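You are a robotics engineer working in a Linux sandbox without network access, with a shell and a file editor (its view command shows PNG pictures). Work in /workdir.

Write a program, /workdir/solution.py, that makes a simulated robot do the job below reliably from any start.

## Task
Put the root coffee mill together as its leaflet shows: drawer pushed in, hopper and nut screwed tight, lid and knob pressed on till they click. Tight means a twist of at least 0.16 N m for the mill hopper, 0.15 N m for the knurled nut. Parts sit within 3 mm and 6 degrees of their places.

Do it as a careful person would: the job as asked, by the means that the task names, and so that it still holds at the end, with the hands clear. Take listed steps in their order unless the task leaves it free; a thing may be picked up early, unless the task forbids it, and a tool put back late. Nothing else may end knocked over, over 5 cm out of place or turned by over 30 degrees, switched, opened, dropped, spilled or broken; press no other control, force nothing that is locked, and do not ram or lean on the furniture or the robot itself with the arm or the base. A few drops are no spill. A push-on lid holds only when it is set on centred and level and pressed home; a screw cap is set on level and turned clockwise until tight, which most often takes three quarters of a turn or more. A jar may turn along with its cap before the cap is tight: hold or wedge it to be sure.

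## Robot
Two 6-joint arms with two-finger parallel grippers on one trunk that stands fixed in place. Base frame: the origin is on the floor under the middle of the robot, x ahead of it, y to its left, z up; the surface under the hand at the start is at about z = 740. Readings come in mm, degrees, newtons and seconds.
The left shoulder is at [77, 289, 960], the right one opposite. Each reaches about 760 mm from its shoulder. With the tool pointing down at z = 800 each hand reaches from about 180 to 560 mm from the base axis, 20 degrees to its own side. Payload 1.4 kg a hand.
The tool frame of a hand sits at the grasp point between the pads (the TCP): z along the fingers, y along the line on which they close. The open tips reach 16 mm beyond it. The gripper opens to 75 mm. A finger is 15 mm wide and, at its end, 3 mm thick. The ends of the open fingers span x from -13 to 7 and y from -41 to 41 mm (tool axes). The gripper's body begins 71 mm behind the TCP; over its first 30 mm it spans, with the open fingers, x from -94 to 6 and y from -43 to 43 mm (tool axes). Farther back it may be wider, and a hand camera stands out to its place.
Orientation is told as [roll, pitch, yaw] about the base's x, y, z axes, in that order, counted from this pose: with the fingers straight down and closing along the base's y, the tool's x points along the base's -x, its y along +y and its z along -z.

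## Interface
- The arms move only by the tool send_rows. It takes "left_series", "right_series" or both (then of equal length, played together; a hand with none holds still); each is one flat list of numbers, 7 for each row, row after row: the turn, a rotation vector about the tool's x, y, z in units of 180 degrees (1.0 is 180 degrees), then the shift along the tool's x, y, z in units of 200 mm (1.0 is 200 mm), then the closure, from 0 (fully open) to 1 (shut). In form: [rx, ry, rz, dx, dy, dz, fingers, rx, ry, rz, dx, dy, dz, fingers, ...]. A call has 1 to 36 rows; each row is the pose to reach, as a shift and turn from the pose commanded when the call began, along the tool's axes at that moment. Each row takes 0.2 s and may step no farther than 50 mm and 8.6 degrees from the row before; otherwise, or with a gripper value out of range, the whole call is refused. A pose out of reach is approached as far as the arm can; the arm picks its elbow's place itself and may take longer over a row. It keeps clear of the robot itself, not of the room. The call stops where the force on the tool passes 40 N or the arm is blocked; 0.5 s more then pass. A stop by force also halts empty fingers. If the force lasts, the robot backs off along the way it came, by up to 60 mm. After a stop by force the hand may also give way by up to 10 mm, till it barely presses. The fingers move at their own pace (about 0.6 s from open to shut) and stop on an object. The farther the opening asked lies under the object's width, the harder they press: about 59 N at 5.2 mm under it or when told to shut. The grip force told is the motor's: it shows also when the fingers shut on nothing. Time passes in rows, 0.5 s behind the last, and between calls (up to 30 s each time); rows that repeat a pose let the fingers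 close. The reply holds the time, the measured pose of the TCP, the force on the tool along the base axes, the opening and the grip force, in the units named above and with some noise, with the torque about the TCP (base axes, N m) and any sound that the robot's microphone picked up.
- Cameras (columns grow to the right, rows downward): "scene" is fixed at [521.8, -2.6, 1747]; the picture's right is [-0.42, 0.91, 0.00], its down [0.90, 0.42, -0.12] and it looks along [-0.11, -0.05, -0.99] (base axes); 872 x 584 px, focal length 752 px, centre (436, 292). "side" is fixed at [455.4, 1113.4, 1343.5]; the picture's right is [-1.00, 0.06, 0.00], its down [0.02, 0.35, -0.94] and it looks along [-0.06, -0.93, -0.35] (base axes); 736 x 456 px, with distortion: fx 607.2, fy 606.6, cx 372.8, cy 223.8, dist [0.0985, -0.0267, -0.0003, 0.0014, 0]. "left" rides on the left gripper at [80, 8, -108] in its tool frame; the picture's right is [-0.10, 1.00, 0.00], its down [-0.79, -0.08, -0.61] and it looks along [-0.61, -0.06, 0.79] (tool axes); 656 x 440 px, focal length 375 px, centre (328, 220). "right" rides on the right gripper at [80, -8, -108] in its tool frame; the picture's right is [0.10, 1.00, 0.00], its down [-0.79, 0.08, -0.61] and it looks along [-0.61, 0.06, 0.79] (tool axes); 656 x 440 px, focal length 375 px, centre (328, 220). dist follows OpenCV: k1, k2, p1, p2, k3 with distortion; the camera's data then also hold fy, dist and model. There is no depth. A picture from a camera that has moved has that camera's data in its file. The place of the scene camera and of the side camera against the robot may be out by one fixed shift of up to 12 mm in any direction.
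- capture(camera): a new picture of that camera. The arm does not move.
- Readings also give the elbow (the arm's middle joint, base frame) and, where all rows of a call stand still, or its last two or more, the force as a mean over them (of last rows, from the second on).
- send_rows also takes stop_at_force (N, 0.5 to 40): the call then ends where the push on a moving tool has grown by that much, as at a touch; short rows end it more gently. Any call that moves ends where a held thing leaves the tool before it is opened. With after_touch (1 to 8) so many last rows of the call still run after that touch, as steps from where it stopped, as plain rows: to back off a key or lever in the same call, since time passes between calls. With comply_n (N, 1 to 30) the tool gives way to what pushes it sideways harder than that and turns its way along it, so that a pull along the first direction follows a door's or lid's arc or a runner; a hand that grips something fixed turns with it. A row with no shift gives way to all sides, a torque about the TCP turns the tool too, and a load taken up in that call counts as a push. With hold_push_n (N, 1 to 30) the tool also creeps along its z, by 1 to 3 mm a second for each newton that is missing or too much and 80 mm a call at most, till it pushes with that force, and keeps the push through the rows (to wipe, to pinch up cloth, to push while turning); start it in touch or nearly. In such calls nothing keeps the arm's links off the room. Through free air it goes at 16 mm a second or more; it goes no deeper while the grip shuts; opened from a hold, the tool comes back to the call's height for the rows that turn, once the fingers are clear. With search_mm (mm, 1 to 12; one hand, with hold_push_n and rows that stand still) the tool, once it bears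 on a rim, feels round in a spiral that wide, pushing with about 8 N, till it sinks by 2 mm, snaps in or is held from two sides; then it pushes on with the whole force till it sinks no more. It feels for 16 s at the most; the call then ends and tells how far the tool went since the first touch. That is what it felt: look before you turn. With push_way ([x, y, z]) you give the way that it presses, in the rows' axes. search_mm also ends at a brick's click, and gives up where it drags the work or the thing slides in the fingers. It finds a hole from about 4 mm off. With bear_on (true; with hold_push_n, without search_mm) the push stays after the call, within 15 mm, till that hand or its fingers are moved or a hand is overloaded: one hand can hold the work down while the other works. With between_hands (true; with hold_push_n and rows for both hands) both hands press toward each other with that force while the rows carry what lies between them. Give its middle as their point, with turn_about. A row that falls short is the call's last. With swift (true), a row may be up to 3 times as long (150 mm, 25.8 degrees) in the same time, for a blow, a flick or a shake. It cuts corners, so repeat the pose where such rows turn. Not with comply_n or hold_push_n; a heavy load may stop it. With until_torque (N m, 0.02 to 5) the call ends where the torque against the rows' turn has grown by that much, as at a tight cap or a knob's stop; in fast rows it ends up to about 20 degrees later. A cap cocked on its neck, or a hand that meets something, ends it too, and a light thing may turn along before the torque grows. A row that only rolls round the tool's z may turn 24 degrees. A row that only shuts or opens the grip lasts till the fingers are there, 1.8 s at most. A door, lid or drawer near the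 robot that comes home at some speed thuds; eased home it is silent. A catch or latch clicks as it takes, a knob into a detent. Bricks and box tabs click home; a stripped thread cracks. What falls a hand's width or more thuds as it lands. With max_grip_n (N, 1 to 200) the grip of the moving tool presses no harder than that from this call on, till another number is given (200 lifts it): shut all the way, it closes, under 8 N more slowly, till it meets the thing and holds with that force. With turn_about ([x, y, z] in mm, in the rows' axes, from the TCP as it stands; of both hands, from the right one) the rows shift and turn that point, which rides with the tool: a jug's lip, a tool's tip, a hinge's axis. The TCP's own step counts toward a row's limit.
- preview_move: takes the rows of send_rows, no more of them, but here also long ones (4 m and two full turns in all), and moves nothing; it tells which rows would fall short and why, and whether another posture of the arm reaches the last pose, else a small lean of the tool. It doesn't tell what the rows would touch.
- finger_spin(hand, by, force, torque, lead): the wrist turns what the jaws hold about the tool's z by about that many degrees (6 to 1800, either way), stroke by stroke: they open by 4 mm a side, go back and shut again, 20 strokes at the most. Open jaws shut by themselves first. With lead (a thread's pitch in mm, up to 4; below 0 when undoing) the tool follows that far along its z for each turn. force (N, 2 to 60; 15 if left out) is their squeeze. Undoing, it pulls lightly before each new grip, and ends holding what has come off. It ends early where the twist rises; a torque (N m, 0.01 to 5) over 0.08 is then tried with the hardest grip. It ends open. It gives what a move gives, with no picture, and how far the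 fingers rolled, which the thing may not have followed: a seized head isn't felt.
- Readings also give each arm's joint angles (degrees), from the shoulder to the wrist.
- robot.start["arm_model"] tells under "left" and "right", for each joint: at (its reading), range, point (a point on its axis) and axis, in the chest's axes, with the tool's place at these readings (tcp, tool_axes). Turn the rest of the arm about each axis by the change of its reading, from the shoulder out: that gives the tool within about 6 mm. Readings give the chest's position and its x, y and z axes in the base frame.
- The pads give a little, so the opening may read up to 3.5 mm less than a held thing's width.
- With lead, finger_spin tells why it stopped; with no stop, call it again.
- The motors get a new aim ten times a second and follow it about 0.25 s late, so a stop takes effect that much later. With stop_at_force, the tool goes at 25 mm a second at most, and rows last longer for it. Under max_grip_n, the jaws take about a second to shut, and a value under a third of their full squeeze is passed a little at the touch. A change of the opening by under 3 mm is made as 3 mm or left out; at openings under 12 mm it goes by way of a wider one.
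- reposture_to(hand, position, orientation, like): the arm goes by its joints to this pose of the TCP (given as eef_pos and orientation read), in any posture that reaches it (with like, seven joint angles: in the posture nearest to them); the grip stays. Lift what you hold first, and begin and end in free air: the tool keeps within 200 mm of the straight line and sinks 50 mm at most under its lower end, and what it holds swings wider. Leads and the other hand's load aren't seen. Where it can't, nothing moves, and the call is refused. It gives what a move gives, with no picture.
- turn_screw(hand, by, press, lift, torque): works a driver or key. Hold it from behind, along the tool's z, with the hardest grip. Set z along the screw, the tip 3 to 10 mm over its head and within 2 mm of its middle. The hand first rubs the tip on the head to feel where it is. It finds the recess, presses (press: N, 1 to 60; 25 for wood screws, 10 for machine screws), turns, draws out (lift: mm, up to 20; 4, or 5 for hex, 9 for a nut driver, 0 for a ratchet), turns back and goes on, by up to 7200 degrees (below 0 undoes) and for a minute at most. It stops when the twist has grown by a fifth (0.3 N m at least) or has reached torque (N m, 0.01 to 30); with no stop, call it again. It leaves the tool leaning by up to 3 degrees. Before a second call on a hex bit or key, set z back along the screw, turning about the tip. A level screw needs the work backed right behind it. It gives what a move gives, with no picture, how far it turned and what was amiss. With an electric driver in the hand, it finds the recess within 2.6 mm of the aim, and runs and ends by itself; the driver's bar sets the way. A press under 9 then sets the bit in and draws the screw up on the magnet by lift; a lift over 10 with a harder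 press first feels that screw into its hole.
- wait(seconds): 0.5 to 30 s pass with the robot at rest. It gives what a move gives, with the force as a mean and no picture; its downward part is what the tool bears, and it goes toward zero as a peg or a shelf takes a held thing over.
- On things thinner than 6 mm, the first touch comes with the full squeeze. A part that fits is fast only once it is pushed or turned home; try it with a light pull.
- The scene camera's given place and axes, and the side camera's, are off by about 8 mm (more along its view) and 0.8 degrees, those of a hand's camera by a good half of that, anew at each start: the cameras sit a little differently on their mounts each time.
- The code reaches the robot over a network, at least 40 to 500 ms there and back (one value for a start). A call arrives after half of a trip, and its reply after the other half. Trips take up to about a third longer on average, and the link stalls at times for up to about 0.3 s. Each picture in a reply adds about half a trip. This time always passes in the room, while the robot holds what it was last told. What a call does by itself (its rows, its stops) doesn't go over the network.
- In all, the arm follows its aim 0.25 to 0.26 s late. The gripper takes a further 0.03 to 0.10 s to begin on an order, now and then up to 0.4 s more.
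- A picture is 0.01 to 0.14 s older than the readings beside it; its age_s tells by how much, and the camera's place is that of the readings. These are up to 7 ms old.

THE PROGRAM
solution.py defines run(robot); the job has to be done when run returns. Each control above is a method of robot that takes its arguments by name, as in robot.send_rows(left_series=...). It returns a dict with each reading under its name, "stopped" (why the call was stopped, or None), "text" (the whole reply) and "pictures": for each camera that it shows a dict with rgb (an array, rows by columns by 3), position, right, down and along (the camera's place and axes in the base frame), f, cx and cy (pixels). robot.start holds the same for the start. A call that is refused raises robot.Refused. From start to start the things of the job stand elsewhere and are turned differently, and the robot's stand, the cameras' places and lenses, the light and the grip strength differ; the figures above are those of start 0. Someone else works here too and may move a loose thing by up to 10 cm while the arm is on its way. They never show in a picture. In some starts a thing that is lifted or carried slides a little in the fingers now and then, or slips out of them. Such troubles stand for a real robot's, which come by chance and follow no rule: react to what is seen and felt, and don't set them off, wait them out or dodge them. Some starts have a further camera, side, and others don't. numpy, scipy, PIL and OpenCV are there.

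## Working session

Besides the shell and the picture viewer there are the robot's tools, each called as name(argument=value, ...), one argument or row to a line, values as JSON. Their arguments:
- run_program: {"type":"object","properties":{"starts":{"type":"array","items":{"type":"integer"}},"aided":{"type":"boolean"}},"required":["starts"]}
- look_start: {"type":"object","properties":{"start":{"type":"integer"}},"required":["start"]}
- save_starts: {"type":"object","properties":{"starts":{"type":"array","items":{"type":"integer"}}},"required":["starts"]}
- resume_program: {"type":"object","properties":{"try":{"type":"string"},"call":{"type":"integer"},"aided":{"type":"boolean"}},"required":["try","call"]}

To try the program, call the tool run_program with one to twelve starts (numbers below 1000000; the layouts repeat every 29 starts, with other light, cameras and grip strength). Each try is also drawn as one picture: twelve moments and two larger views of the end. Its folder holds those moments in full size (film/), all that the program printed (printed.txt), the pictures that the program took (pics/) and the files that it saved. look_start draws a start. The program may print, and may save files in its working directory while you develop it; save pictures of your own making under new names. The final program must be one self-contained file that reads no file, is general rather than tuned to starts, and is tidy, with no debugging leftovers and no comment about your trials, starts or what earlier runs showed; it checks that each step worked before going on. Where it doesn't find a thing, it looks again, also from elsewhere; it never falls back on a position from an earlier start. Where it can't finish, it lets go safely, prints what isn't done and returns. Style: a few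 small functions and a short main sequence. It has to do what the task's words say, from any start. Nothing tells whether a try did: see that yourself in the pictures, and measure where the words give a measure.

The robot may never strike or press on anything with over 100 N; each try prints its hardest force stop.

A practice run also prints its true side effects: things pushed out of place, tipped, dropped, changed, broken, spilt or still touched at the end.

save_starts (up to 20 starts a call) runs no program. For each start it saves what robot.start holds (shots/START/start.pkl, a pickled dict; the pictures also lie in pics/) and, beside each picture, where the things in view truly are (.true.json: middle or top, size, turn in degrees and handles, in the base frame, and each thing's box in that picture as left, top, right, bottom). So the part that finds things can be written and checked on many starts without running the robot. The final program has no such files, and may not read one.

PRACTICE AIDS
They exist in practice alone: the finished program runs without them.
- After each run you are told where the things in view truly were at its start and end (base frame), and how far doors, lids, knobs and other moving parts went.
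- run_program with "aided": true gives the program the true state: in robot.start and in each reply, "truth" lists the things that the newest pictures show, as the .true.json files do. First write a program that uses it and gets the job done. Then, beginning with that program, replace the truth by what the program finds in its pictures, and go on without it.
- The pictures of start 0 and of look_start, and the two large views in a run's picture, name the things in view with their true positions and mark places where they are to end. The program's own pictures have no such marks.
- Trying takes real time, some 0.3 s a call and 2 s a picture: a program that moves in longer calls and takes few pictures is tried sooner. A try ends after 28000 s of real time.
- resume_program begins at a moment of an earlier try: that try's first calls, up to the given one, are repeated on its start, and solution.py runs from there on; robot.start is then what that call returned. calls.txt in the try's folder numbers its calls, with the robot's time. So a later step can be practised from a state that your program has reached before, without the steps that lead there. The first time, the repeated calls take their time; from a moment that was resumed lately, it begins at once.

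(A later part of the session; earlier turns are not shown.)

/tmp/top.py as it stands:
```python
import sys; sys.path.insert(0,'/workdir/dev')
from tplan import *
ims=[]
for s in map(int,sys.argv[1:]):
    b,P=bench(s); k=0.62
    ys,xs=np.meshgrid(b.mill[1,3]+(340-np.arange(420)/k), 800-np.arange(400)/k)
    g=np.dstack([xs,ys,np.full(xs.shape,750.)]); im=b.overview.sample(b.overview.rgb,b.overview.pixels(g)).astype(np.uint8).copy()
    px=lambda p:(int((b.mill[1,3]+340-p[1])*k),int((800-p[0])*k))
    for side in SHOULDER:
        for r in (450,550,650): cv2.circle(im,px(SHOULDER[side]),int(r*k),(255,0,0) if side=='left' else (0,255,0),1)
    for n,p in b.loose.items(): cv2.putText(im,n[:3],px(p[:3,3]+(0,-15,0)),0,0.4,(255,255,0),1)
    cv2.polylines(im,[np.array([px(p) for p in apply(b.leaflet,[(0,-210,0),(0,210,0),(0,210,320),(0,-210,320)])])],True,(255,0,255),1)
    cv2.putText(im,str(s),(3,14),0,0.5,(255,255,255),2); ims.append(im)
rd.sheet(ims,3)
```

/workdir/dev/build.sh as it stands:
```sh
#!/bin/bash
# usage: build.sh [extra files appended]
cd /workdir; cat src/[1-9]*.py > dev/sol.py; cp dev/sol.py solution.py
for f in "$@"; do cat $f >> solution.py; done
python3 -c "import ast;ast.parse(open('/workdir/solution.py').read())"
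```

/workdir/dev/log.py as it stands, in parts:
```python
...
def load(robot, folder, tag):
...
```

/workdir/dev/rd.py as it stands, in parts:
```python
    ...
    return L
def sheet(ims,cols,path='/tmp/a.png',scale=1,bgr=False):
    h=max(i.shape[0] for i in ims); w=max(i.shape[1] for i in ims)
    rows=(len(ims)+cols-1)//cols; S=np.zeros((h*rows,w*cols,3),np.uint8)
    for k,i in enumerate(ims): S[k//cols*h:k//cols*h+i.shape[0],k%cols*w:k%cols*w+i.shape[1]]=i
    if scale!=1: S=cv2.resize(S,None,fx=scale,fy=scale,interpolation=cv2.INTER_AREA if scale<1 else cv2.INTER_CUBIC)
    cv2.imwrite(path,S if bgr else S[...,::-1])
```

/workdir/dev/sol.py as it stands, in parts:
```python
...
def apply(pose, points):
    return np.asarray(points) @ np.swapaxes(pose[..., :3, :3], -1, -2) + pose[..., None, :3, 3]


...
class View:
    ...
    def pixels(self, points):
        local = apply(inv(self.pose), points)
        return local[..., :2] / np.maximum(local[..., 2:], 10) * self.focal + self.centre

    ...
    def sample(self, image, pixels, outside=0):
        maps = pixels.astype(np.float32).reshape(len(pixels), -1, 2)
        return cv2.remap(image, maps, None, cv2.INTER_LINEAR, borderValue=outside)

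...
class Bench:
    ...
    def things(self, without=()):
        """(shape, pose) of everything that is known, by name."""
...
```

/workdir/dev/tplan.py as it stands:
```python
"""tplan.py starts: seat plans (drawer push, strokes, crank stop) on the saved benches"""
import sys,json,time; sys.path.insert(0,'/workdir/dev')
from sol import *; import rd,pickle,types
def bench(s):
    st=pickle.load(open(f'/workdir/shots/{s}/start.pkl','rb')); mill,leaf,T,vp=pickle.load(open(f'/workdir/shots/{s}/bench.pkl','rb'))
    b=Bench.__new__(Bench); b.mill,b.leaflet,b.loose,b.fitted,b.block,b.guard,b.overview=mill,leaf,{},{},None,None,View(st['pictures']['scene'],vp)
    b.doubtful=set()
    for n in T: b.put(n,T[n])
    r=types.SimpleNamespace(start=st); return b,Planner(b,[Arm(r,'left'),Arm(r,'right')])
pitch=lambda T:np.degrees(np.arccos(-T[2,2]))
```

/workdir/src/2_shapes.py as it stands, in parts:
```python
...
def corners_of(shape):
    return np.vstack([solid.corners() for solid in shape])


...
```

```bash
cd /workdir; cat src/3_vision.py
```

```text
# ---------------------------------------------------------------- pictures

# log red/blue, log green/blue and log brightness against the table's paint, and their spread
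COLOURS = {'table': ((0, 0, -0.1), (0.07, 0.05, 0.4)), 'dark': ((0.1, 0.03, -1.2), (0.25, 0.15, 0.4)),
           'iron': ((0.24, 0.08, -0.4), (0.08, 0.05, 0.35)), 'steel': ((0.26, 0.1, 0.5), (0.13, 0.07, 0.35)),
           'wood': ((0.64, 0.29, -0.2), (0.16, 0.09, 0.5)), 'red': ((0.95, 0.1, -0.5), (0.3, 0.09, 0.6)),
           'gold': ((1.15, 0.76, -0.1), (0.35, 0.22, 0.6))}


class View:
    """A picture with its camera's pose; blind marks the pixels that the hand itself covers."""

    def __init__(self, picture, pose=None):
        self.rgb = np.asarray(picture['rgb'], np.float32)
        self.focal, self.centre = picture['f'], np.array([picture['cx'], picture['cy']]) - 0.5
        self.pose = pose
        if pose is None:
            self.pose = shift(*picture['position'])
            self.pose[:3, :3] = np.array([picture['right'], picture['down'], picture['along']]).T
        self.blind = np.zeros(self.rgb.shape[:2], np.uint8)
        self._slopes, self._colours = {}, None

    def pixels(self, points):
        local = apply(inv(self.pose), points)
        return local[..., :2] / np.maximum(local[..., 2:], 10) * self.focal + self.centre

    def on_level(self, pixels, z):
        rays = np.c_[(pixels - self.centre) / self.focal, np.ones(len(pixels))] @ self.pose[:3, :3].T
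        return self.pose[:3, 3] + rays * (z - self.pose[2, 3]) / rays[:, 2:]

    def sample(self, image, pixels, outside=0):
        maps = pixels.astype(np.float32).reshape(len(pixels), -1, 2)
        return cv2.remap(image, maps, None, cv2.INTER_LINEAR, borderValue=outside)

    def sees(self, points):
        return self.sample(self.blind, self.pixels(points), outside=1)[:, 0] == 0

    def contrast(self, pixels, normals, blur=0.7):
        """Slope of the colours across an edge: all of it, and its excess over the slope along the edge."""
        if blur not in self._slopes:
            smooth = cv2.GaussianBlur(np.sqrt(self.rgb + 8), (0, 0), blur)
            self._slopes[blur] = [cv2.Scharr(smooth, -1, i, 1 - i) * blur / 22 for i in (1, 0)]
        gx, gy = (self.sample(slope, pixels) for slope in self._slopes[blur])
        nx, ny = normals.T.astype(np.float32)[:, :, None, None]
        across, along = norm(gx * nx + gy * ny, axis=2), norm(gx * ny - gy * nx, axis=2)
        return across, np.maximum(across - along, 0)

    def colours(self):
        """For each colour, how likely each pixel shows it."""
        if self._colours is None:
            log = np.log(cv2.GaussianBlur(self.rgb, (0, 0), 0.8) + 6)
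            tone = np.dstack([log[..., 0] - log[..., 2], log[..., 1] - log[..., 2], log.mean(2)])
            lit = tone[tone[..., 2] > np.percentile(tone[..., 2], 20)][::7]
            paint = np.percentile(lit, 6, axis=0)
            for _ in range(4):
                paint = np.median(lit[abs(lit[:, 0] - paint[0]) < 0.07], axis=0)
            odds = {name: np.exp(-0.5 * (((tone - paint - mean) / spread) ** 2).sum(2)).astype(np.float32)
                    for name, (mean, spread) in COLOURS.items()}
            total = sum(odds.values()) + 0.005
            self._colours = {name: odd / total for name, odd in odds.items()}
        return self._colours


class HandView(View):
    """A picture of a hand camera. What lies between the pads is hidden only by the fronts of the fingers."""

    def __init__(self, picture, mount, gap):
        super().__init__(picture, mount)
        self.mount, self.gap, self.fronts = mount, gap, self.blind.copy()
        for points in [*fingers(gap), RAIL]:
            fill(self.blind, self.pixels(points), 1)
            fill(self.fronts, self.pixels(points[points[:, 0] > 0]), 1)
        self.blind, self.fronts = (cv2.dilate(mask, np.ones((size, size), np.uint8))
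                                   for mask, size in ((self.blind, 7), (self.fronts, 5)))

    def sees(self, points):
        between = abs(apply(self.mount @ inv(self.pose), points)[:, 1]) < self.gap / 2
        return super().sees(points) | between & (self.sample(self.fronts, self.pixels(points), outside=1)[:, 0] == 0)


def fill(image, pixels, value):
    hull = cv2.convexHull(np.round(np.clip(pixels, -2000, 3000) * 16).astype(np.int32))
    cv2.fillConvexPoly(image, hull, value, shift=4)


def paint(view, shape, pose, image, corner=(0, 0)):
    """Draws a shape into an image as numbers of colours, counted from 1."""
    names = list(COLOURS)
    for solid in shape:
        fill(image, view.pixels(apply(pose, solid.corners())) - corner, 1 + names.index(solid.colour))
        if 'h' in getattr(solid, 'rims', '') and solid.colour != 'red' and stands(pose):
            hole = circle(solid.hole * 0.85, solid.z[1])[:, :3]
            fill(image, view.pixels(apply(pose, hole)) - corner, 1 + names.index('dark'))


def likeness(view, shape, pose, slack):
    """How well the colours of a shape on the table match near this pose: (score, better pose)."""
    scale = view.focal / norm(pose[:3, 3] - view.pose[:3, 3])
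    pixels = view.pixels(apply(pose, corners_of(shape)))
    rim, slack = int(7 * scale) + 1, int(slack * scale) + 1
    low, high = np.floor(pixels.min(0)).astype(int) - rim, np.ceil(pixels.max(0)).astype(int) + rim
    if (high - low).max() > 700:
        return 0.0, pose
    drawn = np.zeros((high - low)[::-1], np.uint8)
    paint(view, shape, pose, drawn, low)
    around = cv2.distanceTransform((drawn == 0).astype(np.uint8), cv2.DIST_L2, 3)
    window = np.dstack(np.meshgrid(*(np.arange(a - slack, b + slack) for a, b in zip(low, high))))
    known = 1 - view.sample(view.blind, window, outside=1).astype(np.float32)
    colours = view.colours()

    def share(image, region):
        image = known * view.sample(image, window) + 0.4 * (1 - known)
        return cv2.matchTemplate(image, region.astype(np.float32), cv2.TM_CCORR) / region.sum()

    regions = {name: drawn == 1 + i for i, name in enumerate(COLOURS) if (drawn == 1 + i).any()}
    weights = {name: np.sqrt(region.sum()) for name, region in regions.items()}
    images = {**colours, 'dark': colours['dark'] + 0.6 * (colours['table'] + colours['iron']),
              'iron': colours['iron'] + 0.5 * colours['dark']}
    inside = sum(weights[name] * share(images[name], region) for name, region in regions.items())
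    main = max(weights, key=weights.get)
    outside = share(colours['table'] + 0.5 * (1 - colours['table'] - colours[main]), (around > 1) & (around < rim))
    _, score, _, best = cv2.minMaxLoc(inside / sum(weights.values()) * outside)
    middle = apply(pose, [middle_of(shape)])
    moved = view.on_level(view.pixels(middle) + best - slack, middle[0, 2]) - middle
    return score, shift(*moved[0]) @ pose


def search(view, shape, near, radius, turns, claimed=0):
    """Scores and poses of a shape on the table by its colours, best first; turns are the ways in which it may lie."""
    narrow, wide, height = np.ptp(apply(turns[0], corners_of(shape)), axis=0)
    narrow, wide = sorted((narrow, wide))
    steps = np.arange(-radius, radius + 1, 2.0)
    grid = np.dstack([*np.meshgrid(near[0] + steps, near[1] + steps), np.full((len(steps),) * 2, TABLE + height / 2)])
    colours, pixels = view.colours(), view.pixels(grid)
    wanted = view.sample(colours[shape[0].colour] * ((view.blind | claimed) == 0), pixels)
    table = view.sample(colours['table'], pixels)
    response = cv2.GaussianBlur(wanted, (0, 0), narrow / 7) * cv2.GaussianBlur(table, (0, 0), wide / 3)
    peaks = (response == cv2.dilate(response, np.ones((11, 11)))) & (response > 0.02)

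    def likeliest(place, options, slack):
        return max((likeness(view, shape, pose, slack) for pose in resting(shape, place, options)), key=first)

    found = [likeliest(place, turns, wide / 3 + 4) for place in grid[peaks][np.argsort(-response[peaks])[:14]]]
    found = sorted(found, key=first, reverse=True)[:4]
    for yaws in [(-7, 0, 7), (-3, 0, 3)] if len(turns) > 1 else [(0,)] * 2:
        found = [likeliest(apply(pose, [middle_of(shape)])[0], spin('z', yaws) @ pose, 6) for _, pose in found]
    return sorted(found, key=first, reverse=True)


@dataclass
class Fit:
    pose: np.ndarray
    certainty: np.ndarray    # information matrix of a small move in the thing's own axes
    support: float           # share of its visible edge points that the picture confirms
    count: int               # number of visible edge points


def edges_in_view(view, shape, pose, others):
    eye = view.pose[:3, 3]
    edges = shape if isinstance(shape, np.ndarray) else outline(shape, apply(inv(pose), [eye])[0])
    points = apply(pose, edges[:, :3])
    solids = [] if isinstance(shape, np.ndarray) else [(shape, pose)]
    return edges[view.sees(points) & ~hidden(points, eye, solids + list(others))]


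def project_edges(view, edges, pose):
    """Pixels and normals of edge points, and how the pixels follow a small move of the thing."""
    pixels = view.pixels(apply(pose, edges[:, :3]))
    along = view.pixels(apply(pose, edges[:, :3] + 0.1 * edges[:, 3:])) - pixels
    normals = along[:, ::-1] * (1, -1) / (norm(along, axis=1, keepdims=True) + 1e-9)
    moved = [view.pixels(apply(pose @ from_vector(0.01 * step), edges[:, :3])) for step in np.eye(6)]
    return pixels, normals, np.stack([(m - pixels) / 0.01 for m in moved], -1)


def nearest_edges(view, pixels, normals, width):
    """Distance to the likeliest edge along each normal, and its weight."""
    offsets = np.arange(-width - 1, width + 1.1, 0.5)
    slope, strength = view.contrast(pixels[:, None] + normals[:, None] * offsets[:, None], normals)
    peak = (slope[:, 1:-1] >= slope[:, :-2]) & (slope[:, 1:-1] > slope[:, 2:])
    strength = strength[:, 1:-1] * peak
    best = (strength / (strength + 0.25) * np.exp(-0.5 * (offsets[1:-1] / (0.6 * width)) ** 2)).argmax(1)
    rows = np.arange(len(best))
    left, top, right = (slope[rows, best + i] for i in range(3))
    distance = offsets[best + 1] + 0.25 * np.clip((right - left) / np.maximum(2 * top - left - right, 1e-6), -1, 1)
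    strength = strength[rows, best] ** 2
    return distance, strength / (strength + 0.015) / (1 + (distance / max(0.6, width / 4)) ** 2) ** 1.5


def confirmed(view, shape, pose, others):
    """How much more of a shape's outline lies on edges of the picture than by chance."""
    edges = edges_in_view(view, shape, pose, others)
    if len(edges) < 12:
        return 0.0
    pixels, normals, _ = project_edges(view, edges, pose)
    return (nearest_edges(view, pixels, normals, 4)[1] - 0.15).sum()


def rough_fit(view, edges, pose, doubt):
    """Random search within the doubt for the move that lays most edge points on edges."""
    random = np.random.default_rng(0)
    pixels, normals, follow = project_edges(view, edges[::len(edges) // 160 + 1], pose)
    mean, cover = np.zeros(6), doubt
    for blur in (3, 3, 1.5, 1.5, 1.5, 0.7):
        moves = np.vstack([mean, random.multivariate_normal(mean, cover, 1200)])
        strength = view.contrast(pixels[:, None] + np.einsum('nik,mk->nmi', follow, moves), normals, blur)[1]
        score = (strength / (strength + 0.2)).mean(0) - 0.003 * (moves @ inv(doubt) * moves).sum(1)
        best = moves[np.argsort(-score)[:30]]
        mean, cover = best[:5].mean(0), np.cov(best.T) + 0.1 * cover
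    return pose @ from_vector(best[0])


def spread(*sigmas):
    return np.diag(np.square(sigmas, dtype=float))


def fit(view, shape, guess, doubt, others=()):
    """Lays a shape's edges on the picture; doubt is the covariance of the guess in its own axes."""
    best = Fit(guess, np.zeros((6, 6)), 0.0, 0)
    prior = inv(doubt)
    edges = edges_in_view(view, shape, guess, others)
    for pose in (guess, rough_fit(view, edges, guess, doubt)) if len(edges) > 12 else ():
        for step, width in enumerate((5, 4, 4, 3, 3, 2, 2, 2, 2)):
            if step % 3 == 0:
                edges = edges_in_view(view, shape, pose, others)
            if len(edges) <= 12:
                break
            pixels, normals, follow = project_edges(view, edges, pose)
            distance, weight = nearest_edges(view, pixels, normals, width)
            rows = np.einsum('ni,nik->nk', normals, follow)
            certainty = rows.T @ (rows * weight[:, None])
            pull = rows.T @ (weight * distance) + prior @ to_vector(inv(pose) @ guess)
            pose = pose @ from_vector(np.linalg.solve(certainty + prior, pull))
        else:
            best = max(best, Fit(pose, certainty, weight.mean(), len(edges)), key=lambda f: f.support)
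    return best
```

```bash
cd /workdir; ls . dev shots | head -150; cat dev/tight.py dev/dry.py dev/ck.py dev/show.sh dev/log.py
```

```text
.:
dev
pics
runs
shots
solution.py
src
start0

dev:
ba.py
build.sh
cases.py
ck.py
drop.py
dry.py
fake.py
fing.py
geo.py
kin.py
lib0.py
log.py
ov.py
plot.py
rd.py
refine.py
show.sh
sol.py
tdet.py
tight.py
tplan.py
tq.sh
track.py
trem.py
vis.py
where.py

shots:
0
1
10
11
12
13
14
15
16
17
18
19
2
20
21
22
23
24
25
26
27
28
3
4
5
6
7
8
9
from tplan import *
for s in map(int,sys.argv[1:]):
    b,P=bench(s); out=''
    for n in SHAPES:
        best=(np.inf,)
        for leans,step in ((LEANS,15),(FINE_LEANS,4)):
            if best[0]<6: break
            loose=b.loose; b.loose={k:v for k,v in loose.items() if k in (n,'spindle')}
            for arm,hold,tools,cost in P.takings(n,leans,step):
                T=b.loose[n]@tools[0]; r=b.room(T[None],hand_points(hold.opening,arm.mount),[n])
                if cost[0]<best[0]: best=(round(cost[0],1),arm.side[0],arm.joints_for(T).round().astype(int).tolist(),'pitch %.0f tilt %.0f'%tuple(np.degrees(np.arcsin([-T[2,0],T[2,1]]))),{k:round(float(v[0]),1) for k,v in r.items() if v[0]<4})
            b.loose=loose
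        if best[0]>7: print(s,n,b.loose[n][:2,3].round(),*best,flush=True)
        del b.loose[n]; b.fitted[n]=b.home(n)
"""dry.py starts: the planner alone through the whole job"""
from tplan import *
import os
pit=lambda T:np.degrees(np.arctan2(-T[2,0],-T[2,2]))
for s in map(int,sys.argv[1:]):
    if not os.path.exists(f'/workdir/shots/{s}/bench.pkl'): continue
    b,P=bench(s); t0=time.time(); out=f'{s:2d} {b.mill[0,3]:.0f},{b.mill[1,3]:.0f},{yaw_of(b.mill):.0f}'; rnd=np.random.default_rng(s)
    for n in SHAPES:
        try:
            if n=='knob':
                d=P.handy_crank_direction(); out+=f' | dir {d}'; b.fitted['crank']=b.about_axis(d)@b.mill@HOMES['crank']
            for k in range(6):
                c=P.next_carry(n); e=min(c.arm.joints_for(p@c.tool)[2] for p in (b.loose[c.name],c.goal))
                if not c.fits or c.cost>8 or e<40 or n=='knob': out+=f' | {c.name[:4]}{"" if c.fits else "~"} {c.arm.side[0]}{pit(c.goal@c.tool):.0f} c{c.cost:.0f} e{e:.0f}'
                if not c.fits: b.put(c.name,c.goal)
                else: break
        except Trouble as e: out+=' | !!'+str(e)
        del b.loose[n]; b.fitted[n]=b.home(n) if n!='crank' else c.goal
        if n=='spindle': b.fitted[n]=b.fitted[n]@spin('z',rnd.uniform(0,90))
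        try:
            if n=='drawer': P.drawer_push()
            if n=='hopper': P.stroke(n)
            if n=='nut': P.stroke(n); b.fitted['crank']=b.fitted['crank']@spin('z',-45); P.crank_stop()
        except Trouble as e: out+=' | !!'+str(e)
    print(out,f'{time.time()-t0:.0f}s',flush=True)
"""ck.get(folder, tag) -> G, hands from a checkpoint with the current sol.py"""
import os,types,sys,glob
def get(folder,tag):
    os.makedirs('/tmp/fake',exist_ok=True); os.chdir('/tmp/fake')
    G={'__name__':'fake'}; exec(compile(open('/workdir/dev/sol.py').read(),'/workdir/dev/sol.py','exec'),G)
    H=dict(G); src=open('/workdir/dev/log.py').read(); H.update(_pk=__import__('pickle'),_H=[]); exec(src[src.index('def load('):],H)
    return G,H['load'](types.SimpleNamespace(start={}),folder,tag)
#!/bin/bash
# show.sh RUN 'from regex' [lines] ['drop regex']
sed -n "/$2/,\$p" /workdir/runs/$1/dbg.txt | grep -v "${4:- fit \| follow }" | sed 's/ gap [0-9.]* lag.*//; s/  */ /g; s/\[ /[/g; s/; the commanded pose.*//' | cut -c1-130 | head -${3:-60}


import pickle as _pk, time as _time, os as _os, sys as _sys
np.set_printoptions(precision=1, suppress=True, linewidth=170)
_DBG = open('dbg.txt', 'w'); _ROBOT = []; _H = []
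def dbg(*a):
    print(f'[{_ROBOT[0].n}]', *a, file=_DBG, flush=True)
class _Log:
    def __init__(s, robot):
        s._r = robot; s.start = robot.start; s.Refused = robot.Refused; s.n = 0; s.t = 0; s.wall = {}; s.t0 = _time.time()
        s._f = open('log.pkl', 'wb'); s._put('start', {}, robot.start); _ROBOT.append(s)
    def _put(s, name, kw, out):
        o = dict(out); s.last = out
        o['pictures'] = {c: {k: (v if k != 'rgb' else cv2.imencode('.jpg', np.ascontiguousarray(v[..., ::-1]), [cv2.IMWRITE_JPEG_QUALITY, 96, cv2.IMWRITE_JPEG_SAMPLING_FACTOR, cv2.IMWRITE_JPEG_SAMPLING_FACTOR_444])[1].tobytes()) for k, v in p.items()} for c, p in out.get('pictures', {}).items()}
        _pk.dump((name, kw, o), s._f); s._f.flush()
    def __getattr__(s, name):
        fn = getattr(s._r, name)
        def call(**kw):
            t0 = _time.time(); out = fn(**kw); s.wall[name] = s.wall.get(name, 0) + _time.time() - t0; s.n += 1; s._put(name, kw, out); s.t = out.get('t', s.t)
            extra = {k: str(v)[:110] for k, v in out.items() if k not in ('text', 't', 'pictures', 'truth') and not k.startswith(('left', 'right', 'chest', 'stopped in')) and v is not None}
            extra.pop('stops so far', 0)
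            if name != 'capture' and 'out of reach' in out['text']: extra['reach'] = out['text'][out['text'].index('out of reach'):][40:170]
            if name != 'capture' and extra: dbg('EVENT', extra)
            return out
        return call
_QUIET = []; _fit = fit; _FITS = open('fits.pkl', 'wb')
def fit(view, shape, guess, doubt, others=()):
    f = _fit(view, shape, guess, doubt, others)
    if _QUIET: _QUIET.append((view, shape, guess, doubt, others, f)); return f
    return _note(view, shape, guess, doubt, others, f)
def _note(view, shape, guess, doubt, others, f):
    name = next((n for n, s in SHAPES.items() if s is shape), 'fingers' if isinstance(shape, np.ndarray) else 'mill' if shape[0] is BODY[0] else 'other')
    px = [view.pixels(apply(p, e[:, :3])) if len(e) else np.zeros((0, 2)) for p in (guess, f.pose) for e in [edges_in_view(view, shape, p, others)]]
    _pk.dump(dict(n=_ROBOT[0].n, name=name, px=px, support=f.support, count=f.count, view=view.pose, guess=guess, pose=f.pose, doubt=doubt, certainty=f.certainty, others=[([(type(s).__name__, vars(s)) for s in sh if not isinstance(s, Placed)], p) for sh, p in others], placed=[(next(n for n in SHAPES if SHAPES[n] is s.shape), s.pose) for s in shape if isinstance(s, Placed)]), _FITS); _FITS.flush()
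    if not _QUIET: dbg(f'  fit {name} s={f.support:.2f} n={f.count} d={difference(f.pose, guess)}')
    return f
_held = Hands.see_held
def _sh(self, view):
    _QUIET.append(0); before = self.gripped
    try: return _held(self, view)
    finally:
        Q = _QUIET[1:]; _QUIET.clear()
        slid = max(Q[1:] or Q, key=lambda q: q[-1].support)
        _note(*(Q[0] if self.gripped is before else slid))
        if self.gripped is not before or slid[-1].support > Q[0][-1].support + 0.03: dbg('  SLID' if self.gripped is not before else '  (wide)', f'{Q[0][-1].support:.2f} {slid[-1].support:.2f}', difference(slid[-1].pose, Q[0][2]))
Hands.see_held = _sh
def _short(p): return 'None' if p is None else f'{p[:3,3]} {to_vector(inv(spin("z",yaw_of(p)))@p)[3:5]} yaw {yaw_of(p):.1f}'
def _wrap(owner, name, before=None, after=None):
    fn = owner[name] if isinstance(owner, dict) else getattr(owner, name)
    def traced(*a, **k):
        if before: before(*a, **k)
        r = fn(*a, **k)
        if after: after(r, *a, **k)
        return r
    traced.__name__ = name
    owner.__setitem__(name, traced) if isinstance(owner, dict) else setattr(owner, name, traced)
def _say(n): return lambda *a, **k: dbg(f't={_ROBOT[0].t:.0f}', n, *[x for x in a if isinstance(x, (str, int, float))])
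for _n in ('take', 'put_down', 'survey', 'recover'): _wrap(Hands, _n, _say(_n))
for _n in ('lower', 'leave', 'check', 'reach'): _wrap(globals(), _n, _say(_n))
_lag = lambda a: a.command - a.rest
_wrap(Hands, 'locate', after=lambda p, h: dbg('   AT', _short(p), 'gap', h.arm.gap, 'lag', _lag(h.arm)))
_wrap(Hands, 'see_fitted', after=lambda p, h, name, *a, **k: dbg('   SEEN', name, _short(inv(h.bench.mill) @ h.bench.fitted[name] if p else None)))
_wrap(Hands, 'examine', after=lambda r, h, name, g: dbg('   EXAM', name, r, centre(name, g), '->', centre(name, h.bench.loose[name]), 'tilt', round(tilt_of(h.bench.loose[name]))))
_wrap(Hands, 'inspect', after=lambda r, h, name: r or dbg('   INSPECT', name, r))
_wrap(Hands, 'survey', after=lambda r, h: dbg('   DOUBTFUL', h.bench.doubtful))
_wrap(Arm, 'lean', lambda *a: dbg('   LEAN'))
_wrap(globals(), 'read_square', after=lambda r, h, n: dbg('   SQUARE', wrap(yaw_of(inv(h.bench.mill) @ h.bench.fitted[n]), 90)))
_wrap(globals(), 'turn_crank', lambda h, d: dbg('turn_crank', d))
_wrap(Hands, 'see_crank', after=lambda r, h: dbg('   CRANK', round(r, 1)))
_wrap(Planner, 'next_carry', after=lambda c, *a: dbg('CARRY', c.name, c.arm.side, 'pitch', *(round(np.degrees(np.arctan2(-(p @ c.tool)[2, 0], -(p @ c.tool)[2, 2]))) for p in (a[0].bench.loose[c.name], c.goal)), 'cost', round(c.cost, 1), 'tip', round(c.hold.tip), 'SEAT' if c.fits else ('aside', c.goal[:2, 3], round(tilt_of(c.goal)))))
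_wrap(globals(), 'tighten', lambda h, n, s: dbg(f't={_ROBOT[0].t:.0f} tighten', s.arm.side, round(tilt_of(s.tool @ DOWN)), s.angle, round(s.cost, 1)))
def _tw(r, h, *a):
    a, g = h.arm, h.bench.guard
    if g: g.read(a.reply)
    dbg('   TWIST', r, 'T', 100 * np.array(a.reply[a.side + '_ft_torque']), 'F', a.reply[a.side + '_contact_force'], 'lag', _lag(a), 'gap', a.gap, *(('guard', _lag(g)) if g else ()))
_wrap(globals(), 'twist', after=_tw)
_follow = Arm.follow
def _f(self, path, *a, **k):
    q0 = self.q; _follow(self, path, *a, **k)
    dbg('  follow', self.side[0], int(abs(path[-1] - q0).max()), 'miss', spin('z', -self.q[0])[:3, :3] @ difference(self.pose, self.pose_at(path[-1]))[:3], '' if k.get('free', a[1] if len(a) > 1 else True) else 'contact')
Arm.follow = _f
def _pl(r, arm, *a, **k):
    if _sys._getframe(2).f_code.co_name == 'press': dbg('   PRESS', _short(inv(_H[0].bench.mill) @ arm.pose @ _H[0].in_hand), 'F', arm.reply[arm.side + '_contact_force'])
    if _sys._getframe(2).f_code.co_name == 'pull_tight': dbg('   PULL', arm.twist, 'yaw', round(yaw_of(arm.pose), 1))
_wrap(Arm, 'play', after=_pl)
Trouble.__init__ = lambda s, *a: dbg('TROUBLE', *a)
_wrap(globals(), 'attempt', lambda h, step, name: (_H.append(h), save(h, f'{([s[0].__name__ + s[1] for s in STEPS] + [step.__name__ + name]).index(step.__name__ + name)}'), dbg(f't={_ROBOT[0].t:.0f} STEP', step.__name__, name)))
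_run = run
def run(robot):
    try: return _run(_Log(robot))
    finally: dbg(f't={_ROBOT[0].t:.0f} END cpu', round(_time.process_time()), 'wall', round(_time.time() - _ROBOT[0].t0))
def save(h, tag):
    b = dict(vars(h.bench)); ov = b.pop('overview'); b['guard'] = None; c = h.carry
    d = dict(arms=[{k: v for k, v in vars(a).items() if k not in ('robot', 'reply')} for a in h.arms], bench=b, ov=(ov.rgb.astype(np.uint8), ov.focal, ov.centre, ov.pose),
             hands={k: v for k, v in vars(h).items() if k not in ('robot', 'arms', 'arm', 'bench', 'planner', 'carry')}, arm=h.arms.index(h.arm), n=_ROBOT[0].n,
             carry=c and dict(vars(c), arm=h.arms.index(c.arm), hold=vars(c.hold)))
    _pk.dump(d, open(f'ck_{tag}.pkl', 'wb'))
def load(robot, folder, tag):
    d = _pk.load(open(f'/workdir/runs/{folder}/ck_{tag}.pkl', 'rb')); h = Hands.__new__(Hands); vars(h).update(d['hands']); h.robot = robot; h.arms = []
    for s in d['arms']:
        a = Arm.__new__(Arm); vars(a).update(s); a.robot = robot; a.reply = robot.start; h.arms.append(a)
    h.bench = Bench.__new__(Bench); vars(h.bench).update(d['bench']); rgb, f, c, pose = d['ov']
    h.bench.overview = View(dict(rgb=rgb, f=f, cx=c[0] + .5, cy=c[1] + .5), pose); h.planner = Planner(h.bench, h.arms); h.arm = h.arms[d['arm']]
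    c = d['carry']; h.carry = c and Carry(**dict(c, arm=h.arms[c['arm']], hold=Hold(**c['hold']))); _H.append(h)
    return h
```

```bash
cd /workdir; cat dev/tplan.py dev/fake.py dev/tdet.py; ls shots/*/bench.pkl | tr '\n' ' '; ls shots/4 shots/4/pics; ls runs | tail -20
```

```text
"""tplan.py starts: seat plans (drawer push, strokes, crank stop) on the saved benches"""
import sys,json,time; sys.path.insert(0,'/workdir/dev')
from sol import *; import rd,pickle,types
def bench(s):
    st=pickle.load(open(f'/workdir/shots/{s}/start.pkl','rb')); mill,leaf,T,vp=pickle.load(open(f'/workdir/shots/{s}/bench.pkl','rb'))
    b=Bench.__new__(Bench); b.mill,b.leaflet,b.loose,b.fitted,b.block,b.guard,b.overview=mill,leaf,{},{},None,None,View(st['pictures']['scene'],vp)
    b.doubtful=set()
    for n in T: b.put(n,T[n])
    r=types.SimpleNamespace(start=st); return b,Planner(b,[Arm(r,'left'),Arm(r,'right')])
pitch=lambda T:np.degrees(np.arccos(-T[2,2]))
"""fake.py start [part:roll:dip ...]: the program against a kinematic stand-in with stubbed vision; catches crashes"""
import sys,os,pickle,types; sys.path.insert(0,'/workdir/dev'); os.makedirs('/tmp/fake',exist_ok=True); os.chdir('/tmp/fake')
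G={'__name__':'fake'}; exec(compile(open('/workdir/dev/sol.py').read(),'/workdir/dev/sol.py','exec'),G); globals().update({k:v for k,v in G.items() if k[:2]!='__'})
s=int(sys.argv[1]); SLIP={a.split(':')[0]:list(map(float,a.split(':')[1:])) for a in sys.argv[2:]}
st=pickle.load(open(f'/workdir/shots/{s}/start.pkl','rb')); mill,leaf,T,vp=pickle.load(open(f'/workdir/shots/{s}/bench.pkl','rb')); H=[]; rnd=np.random.default_rng(s+len(str(SLIP)))
callers=lambda:[f.f_code.co_name for f in iter((lambda F=[sys._getframe()]:(F.append(F[-1].f_back),F[-1])[1]),None)]
class R:
    class Refused(Exception): pass
    def __init__(s): s.start=st; s.state=dict(st); s.state.pop('arm_model'); s.pose={d:forward(d,Arm(s,d).q) for d in SHOULDER}; s.t=0
    def capture(s,camera): return dict(s.state,pictures={camera:st['pictures'][camera]},heard=None,stopped=None)
    def send_rows(s,**k):
        d='left' if 'left_series' in k else 'right'; rows=np.reshape(k[d+'_series'],(-1,7)); r=rows[-1]; C=callers(); h=H[0] if H else None; s.t+=0.2*len(rows)+0.8
        s.pose[d]=s.pose[d]@from_vector(np.r_[r[3:6]*200,r[:3]*180]); q=inverse(d,s.pose[d]); g=1 if d=='right' else -1
        o=s.state; o[d+'_joint angles']=np.insert((q-(0,0,0,0,90*g,0))*(g,1,1,1,-g,g),2,0); o[d+'_eef_pos']=s.pose[d][:3,3]; o.update(stopped=None,text='',heard=None,t=s.t,pictures={}); o[d+'_ft_torque']=[0,0,0.5*('pull_tight' in C)]
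        if 'grip' in C:
            f=sys._getframe()
            while f.f_code.co_name!='grip': f=f.f_back
            o[d+'_finger_gap']=f.f_locals['hold'].width-1
        elif 'set_gap' in C: o[d+'_finger_gap']=75*(1-r[6])
        if 'press' in C: o['heard']='snap'
        if 'twist' in C and 'tighten' in C: o['stopped']='torque'
        if h and h.held in SLIP and 'carry_to' in C:
            n=h.held; roll,dip=SLIP.pop(n); o.update(stopped='left the tool'); o[d+'_finger_gap']=0
            TRUE[n]=resting(SHAPES[n],h.origin[:2,3]+(60*(n=='spindle'),0)+rnd.normal(0,12,2),spin('z',rnd.uniform(0,360))@spin('x',roll)@spin('y',dip))
        return dict(o)
TRUE={}
G['fit']=lambda view,shape,guess,doubt,others=():Fit(guess,np.eye(6)*100,0.6,200)
G['confirmed']=lambda view,shape,pose,others:-abs(wrap(yaw_of(pose)-yaw_of(H[0].bench.fitted['crank'])))-tilt_of(pose)
G['likeness']=lambda view,shape,pose,slack:(0.5,pose)
G['search']=lambda view,shape,near,radius,turns,claimed=0:[(0.6,resting(shape,near,turns[0]) if shape is not MILL_FROM_ABOVE else mill)]
G['find_leaflet']=lambda *a:leaf
def survey(b,view,names):
    view.pose=vp
    for n in names: b.put(n,b.loose.get(n,T[n]))
Bench.survey=survey
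def see_crank(h):
    h.withdraw(); b=h.bench
    if 'knob' in b.fitted: b.fitted['knob']=b.home('knob')
    return wrap(yaw_of(b.fitted['crank'])-yaw_of(b.mill@HOMES['crank']))
Hands.see_crank=see_crank
def after(owner,name,fn):
    old=owner[name] if isinstance(owner,dict) else getattr(owner,name)
    def new(*a,**k): r=old(*a,**k); fn(r,*a,**k); return r
    new.__name__=name; owner.__setitem__(name,new) if isinstance(owner,dict) else setattr(owner,name,new)
after(Hands,'__init__',lambda r,h,robot:H.append(h))
after(Hands,'overview',lambda v,h:setattr(v,'pose',vp))
def ex(r,h,n,g):
    p=TRUE.pop(n,g); t=tilt_of(p)
    if 0<t<50 and n!='spindle': p=upright(*centre(n,p)[:2],yaw=yaw_of(p))
    elif n in KEYED: p=resting(SHAPES[n],centre(n,p),max(stances(n),key=lambda o:np.trace((inv(o)@p)[:3,:3])))
    elif t>1: p=resting(SHAPES[n],centre(n,p),spin('z',bearing(p[:3,2]))@spin('y',180 if t>150 else 95 if n=='spindle' else 90))
    h.bench.put(n,p)
after(Hands,'examine',ex)
def lv(r,h,n):
    b=h.bench
    if n!='drawer': b.fitted[n]=upright(*b.home(n)[:3,3],yaw_of(b.fitted[n]))
after(G,'leave',lv)
def tw(r,h,a):
    if 'turn_crank' in callers(): h.bench.fitted['crank']=h.bench.about_axis(a)@h.bench.fitted['crank']
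after(G,'twist',tw)
exec(open('/workdir/dev/log.py').read(),G); G['run'](R())
import sys,json,time; sys.path.insert(0,'/workdir/dev')
from sol import *; import rd,pickle
NM={'drawer':'mill drawer','spindle':'burr spindle','burr':'ring burr','hopper':'mill hopper','lid':'hopper lid','spacer':'spacer ring','crank':'mill crank','nut':'knurled nut','knob':'crank knob'}
def tpose(t,n):
    T=upright(*t['centre'][:2],yaw=t['yaw'])
    return T@shift(-32) if n=='crank' else T@spin('z',-90) if n=='drawer' else T
def truth(s):
    T={}
    for c in ('scene','side','left','right'):
        for t in json.load(open(f'/workdir/shots/{s}/pics/000_{c}.true.json'))['things']: T.setdefault(t['name'],t)
    return {n:tpose(T[m],n) for n,m in NM.items()}
if __name__=='__main__':
  for s in map(int,sys.argv[1:]):
    st=pickle.load(open(f'/workdir/shots/{s}/start.pkl','rb')); v=View(st['pictures']['scene']); t0=time.time(); T=truth(s)
    try: b=Bench(v)
    except Trouble as e: print(s,e); continue
    f=b.survey(v,list(SHAPES)); off=np.median([(T[n]-b.loose[n])[:2,3] for n in f],0)
    out=f'{s:2d} off {off.round()} '
    for n in NM:
        if n not in f: out+=f'|{n[:3]} --'; continue
        e=norm((T[n]-b.loose[n])[:2,3]-off); out+=f'|{n[:3]} {f[n]:.2f} {e:.0f}'+('!!' if e>12 else '')+(f' {wrap(yaw_of(b.loose[n])-yaw_of(T[n]),PERIOD[n]):.0f}' if n in PERIOD else '')
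    print(out,f'{time.time()-t0:.0f}s',flush=True)
    b.mill=shift(*off)@b.mill; b.leaflet=shift(*off)@b.leaflet; b.overview.pose=shift(*off)@b.overview.pose
    for n in T: b.put(n,T[n])
    im=st['pictures']['scene']['rgb'].copy(); cv2.polylines(im,[v.pixels(apply(b.leaflet,[(0,-210,0),(0,210,0),(0,210,320),(0,-210,320)])).astype(np.int32)],True,(255,0,255),2); cv2.imwrite(f'/tmp/l{s}.png',im[...,::-1])
    pickle.dump((b.mill,b.leaflet,T,v.pose),open(f'/workdir/shots/{s}/bench.pkl','wb'))
shots/0/bench.pkl shots/1/bench.pkl shots/10/bench.pkl shots/11/bench.pkl shots/12/bench.pkl shots/13/bench.pkl shots/14/bench.pkl shots/15/bench.pkl shots/16/bench.pkl shots/17/bench.pkl shots/18/bench.pkl shots/19/bench.pkl shots/2/bench.pkl shots/20/bench.pkl shots/21/bench.pkl shots/22/bench.pkl shots/23/bench.pkl shots/24/bench.pkl shots/25/bench.pkl shots/26/bench.pkl shots/27/bench.pkl shots/28/bench.pkl shots/3/bench.pkl shots/5/bench.pkl shots/6/bench.pkl shots/7/bench.pkl shots/8/bench.pkl shots/9/bench.pkl shots/4:
mill.pkl
pics
start.pkl

shots/4/pics:
000_left.json
000_left.png
000_left.true.json
000_right.json
000_right.png
000_right.true.json
000_scene.json
000_scene.png
000_scene.true.json
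000_side.json
000_side.png
000_side.true.json
029_start1
029_start2
030_start1
030_start2
030_start4
031_start2
031_start7
032_start2
032_start7
033_start7
034_start2
034_start7
035_start0
035_start13
035_start18
035_start21
035_start25
035_start5
035_start7
035_start9
```

```bash
cd /workdir; export OMP_NUM_THREADS=1; dev/build.sh; cd dev; (time python tight.py 5 6 7 8 9) 2>&1 & (python tight.py 10 11 12 13 14 18 20) ; wait; ls ../runs/030_start4 ../runs/035_start7
```

```text
5 nut [ 618. -115.] 32.6 r [16, 75, 36, 47, 16, -34] pitch 28 tilt 0 {'hopper': 3.2, 'mill': -5.9}
7 spacer [ 672. -116.] 17.6 r [8, 83, 30, 31, 38, -24] pitch 49 tilt 12 {'mill': -2.0, 'leaflet': -1.5, 'table': 0.2}
13 knob [618. -87.] 11.1 r [11, 70, 52, 27, 43, -33] pitch 49 tilt 12 {'mill': -2.8}
14 nut [659. -52.] 9.2 l [-29, 82, 34, 15, -13, 27] pitch 49 tilt 12 {'mill': 3.3}

real	0m5.446s
user	0m5.088s
sys	0m0.205s
18 hopper [754. -90.] 7.7 r [17, 78, 42, -4, 6, -16] pitch 60 tilt -12 {'spindle': 0.3}
20 nut [703. -45.] 7.2 r [22, 79, 40, 10, 6, -20] pitch 49 tilt -12 {}
../runs/030_start4:
calls.txt
dbg.txt
film
film.png
fits.pkl
log.pkl
pics
printed.txt
solution.py

../runs/035_start7:
calls.txt
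ck_0.pkl
ck_1.pkl
ck_10.pkl
ck_2.pkl
ck_3.pkl
ck_4.pkl
ck_5.pkl
dbg.txt
film
film.png
fits.pkl
log.pkl
pics
printed.txt
solution.py
```

```bash
cd /workdir; cat > /tmp/m.py <<'E'
import cv2,pickle,sys,numpy as np
sys.path.insert(0,'/workdir/dev')
from tplan import *
ims=[]
for s in map(int,sys.argv[1:]):
    b,P=bench(s); v=b.overview
    im=np.ascontiguousarray(pickle.load(open(f'/workdir/shots/{s}/start.pkl','rb'))['pictures']['scene']['rgb'][...,::-1])
    S=1.6
    xs=np.arange(850,200,-1/S*1.0); ys=np.arange(330,-330,-1/S*1.0)
    X,Y=np.meshgrid(xs,ys,indexing='ij'); g=np.dstack([X,Y,np.full(X.shape,745.)])
    o=v.sample(im,v.pixels(g)); 
    o=cv2.resize(o,None,fx=0.5,fy=0.5,interpolation=cv2.INTER_AREA)
    f=lambda p:(int((330-p[1])*S/2),int((850-p[0])*S/2))
    for n,(sh,p) in b.things(['trunk']).items():
        c=apply(p,corners_of(sh[:1] if n=='mill' else sh)); cv2.polylines(o,[cv2.convexHull(np.array([f(q) for q in c]))],True,(255,0,255),1); cv2.putText(o,n[:4],f(p[:3,3]),0,0.4,(0,255,255),1)
    cv2.putText(o,str(s),(5,20),0,0.7,(0,0,255),2); ims.append(o)
while len(ims)%3: ims.append(ims[0]*0)
cv2.imwrite('/tmp/a.png',np.vstack([np.hstack(ims[i:i+3]) for i in range(0,len(ims),3)]))
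E
cp /tmp/m.py dev/top.py; OMP_NUM_THREADS=1 python dev/top.py 5 7 13 14 18 20
```

```text
(no output)
```

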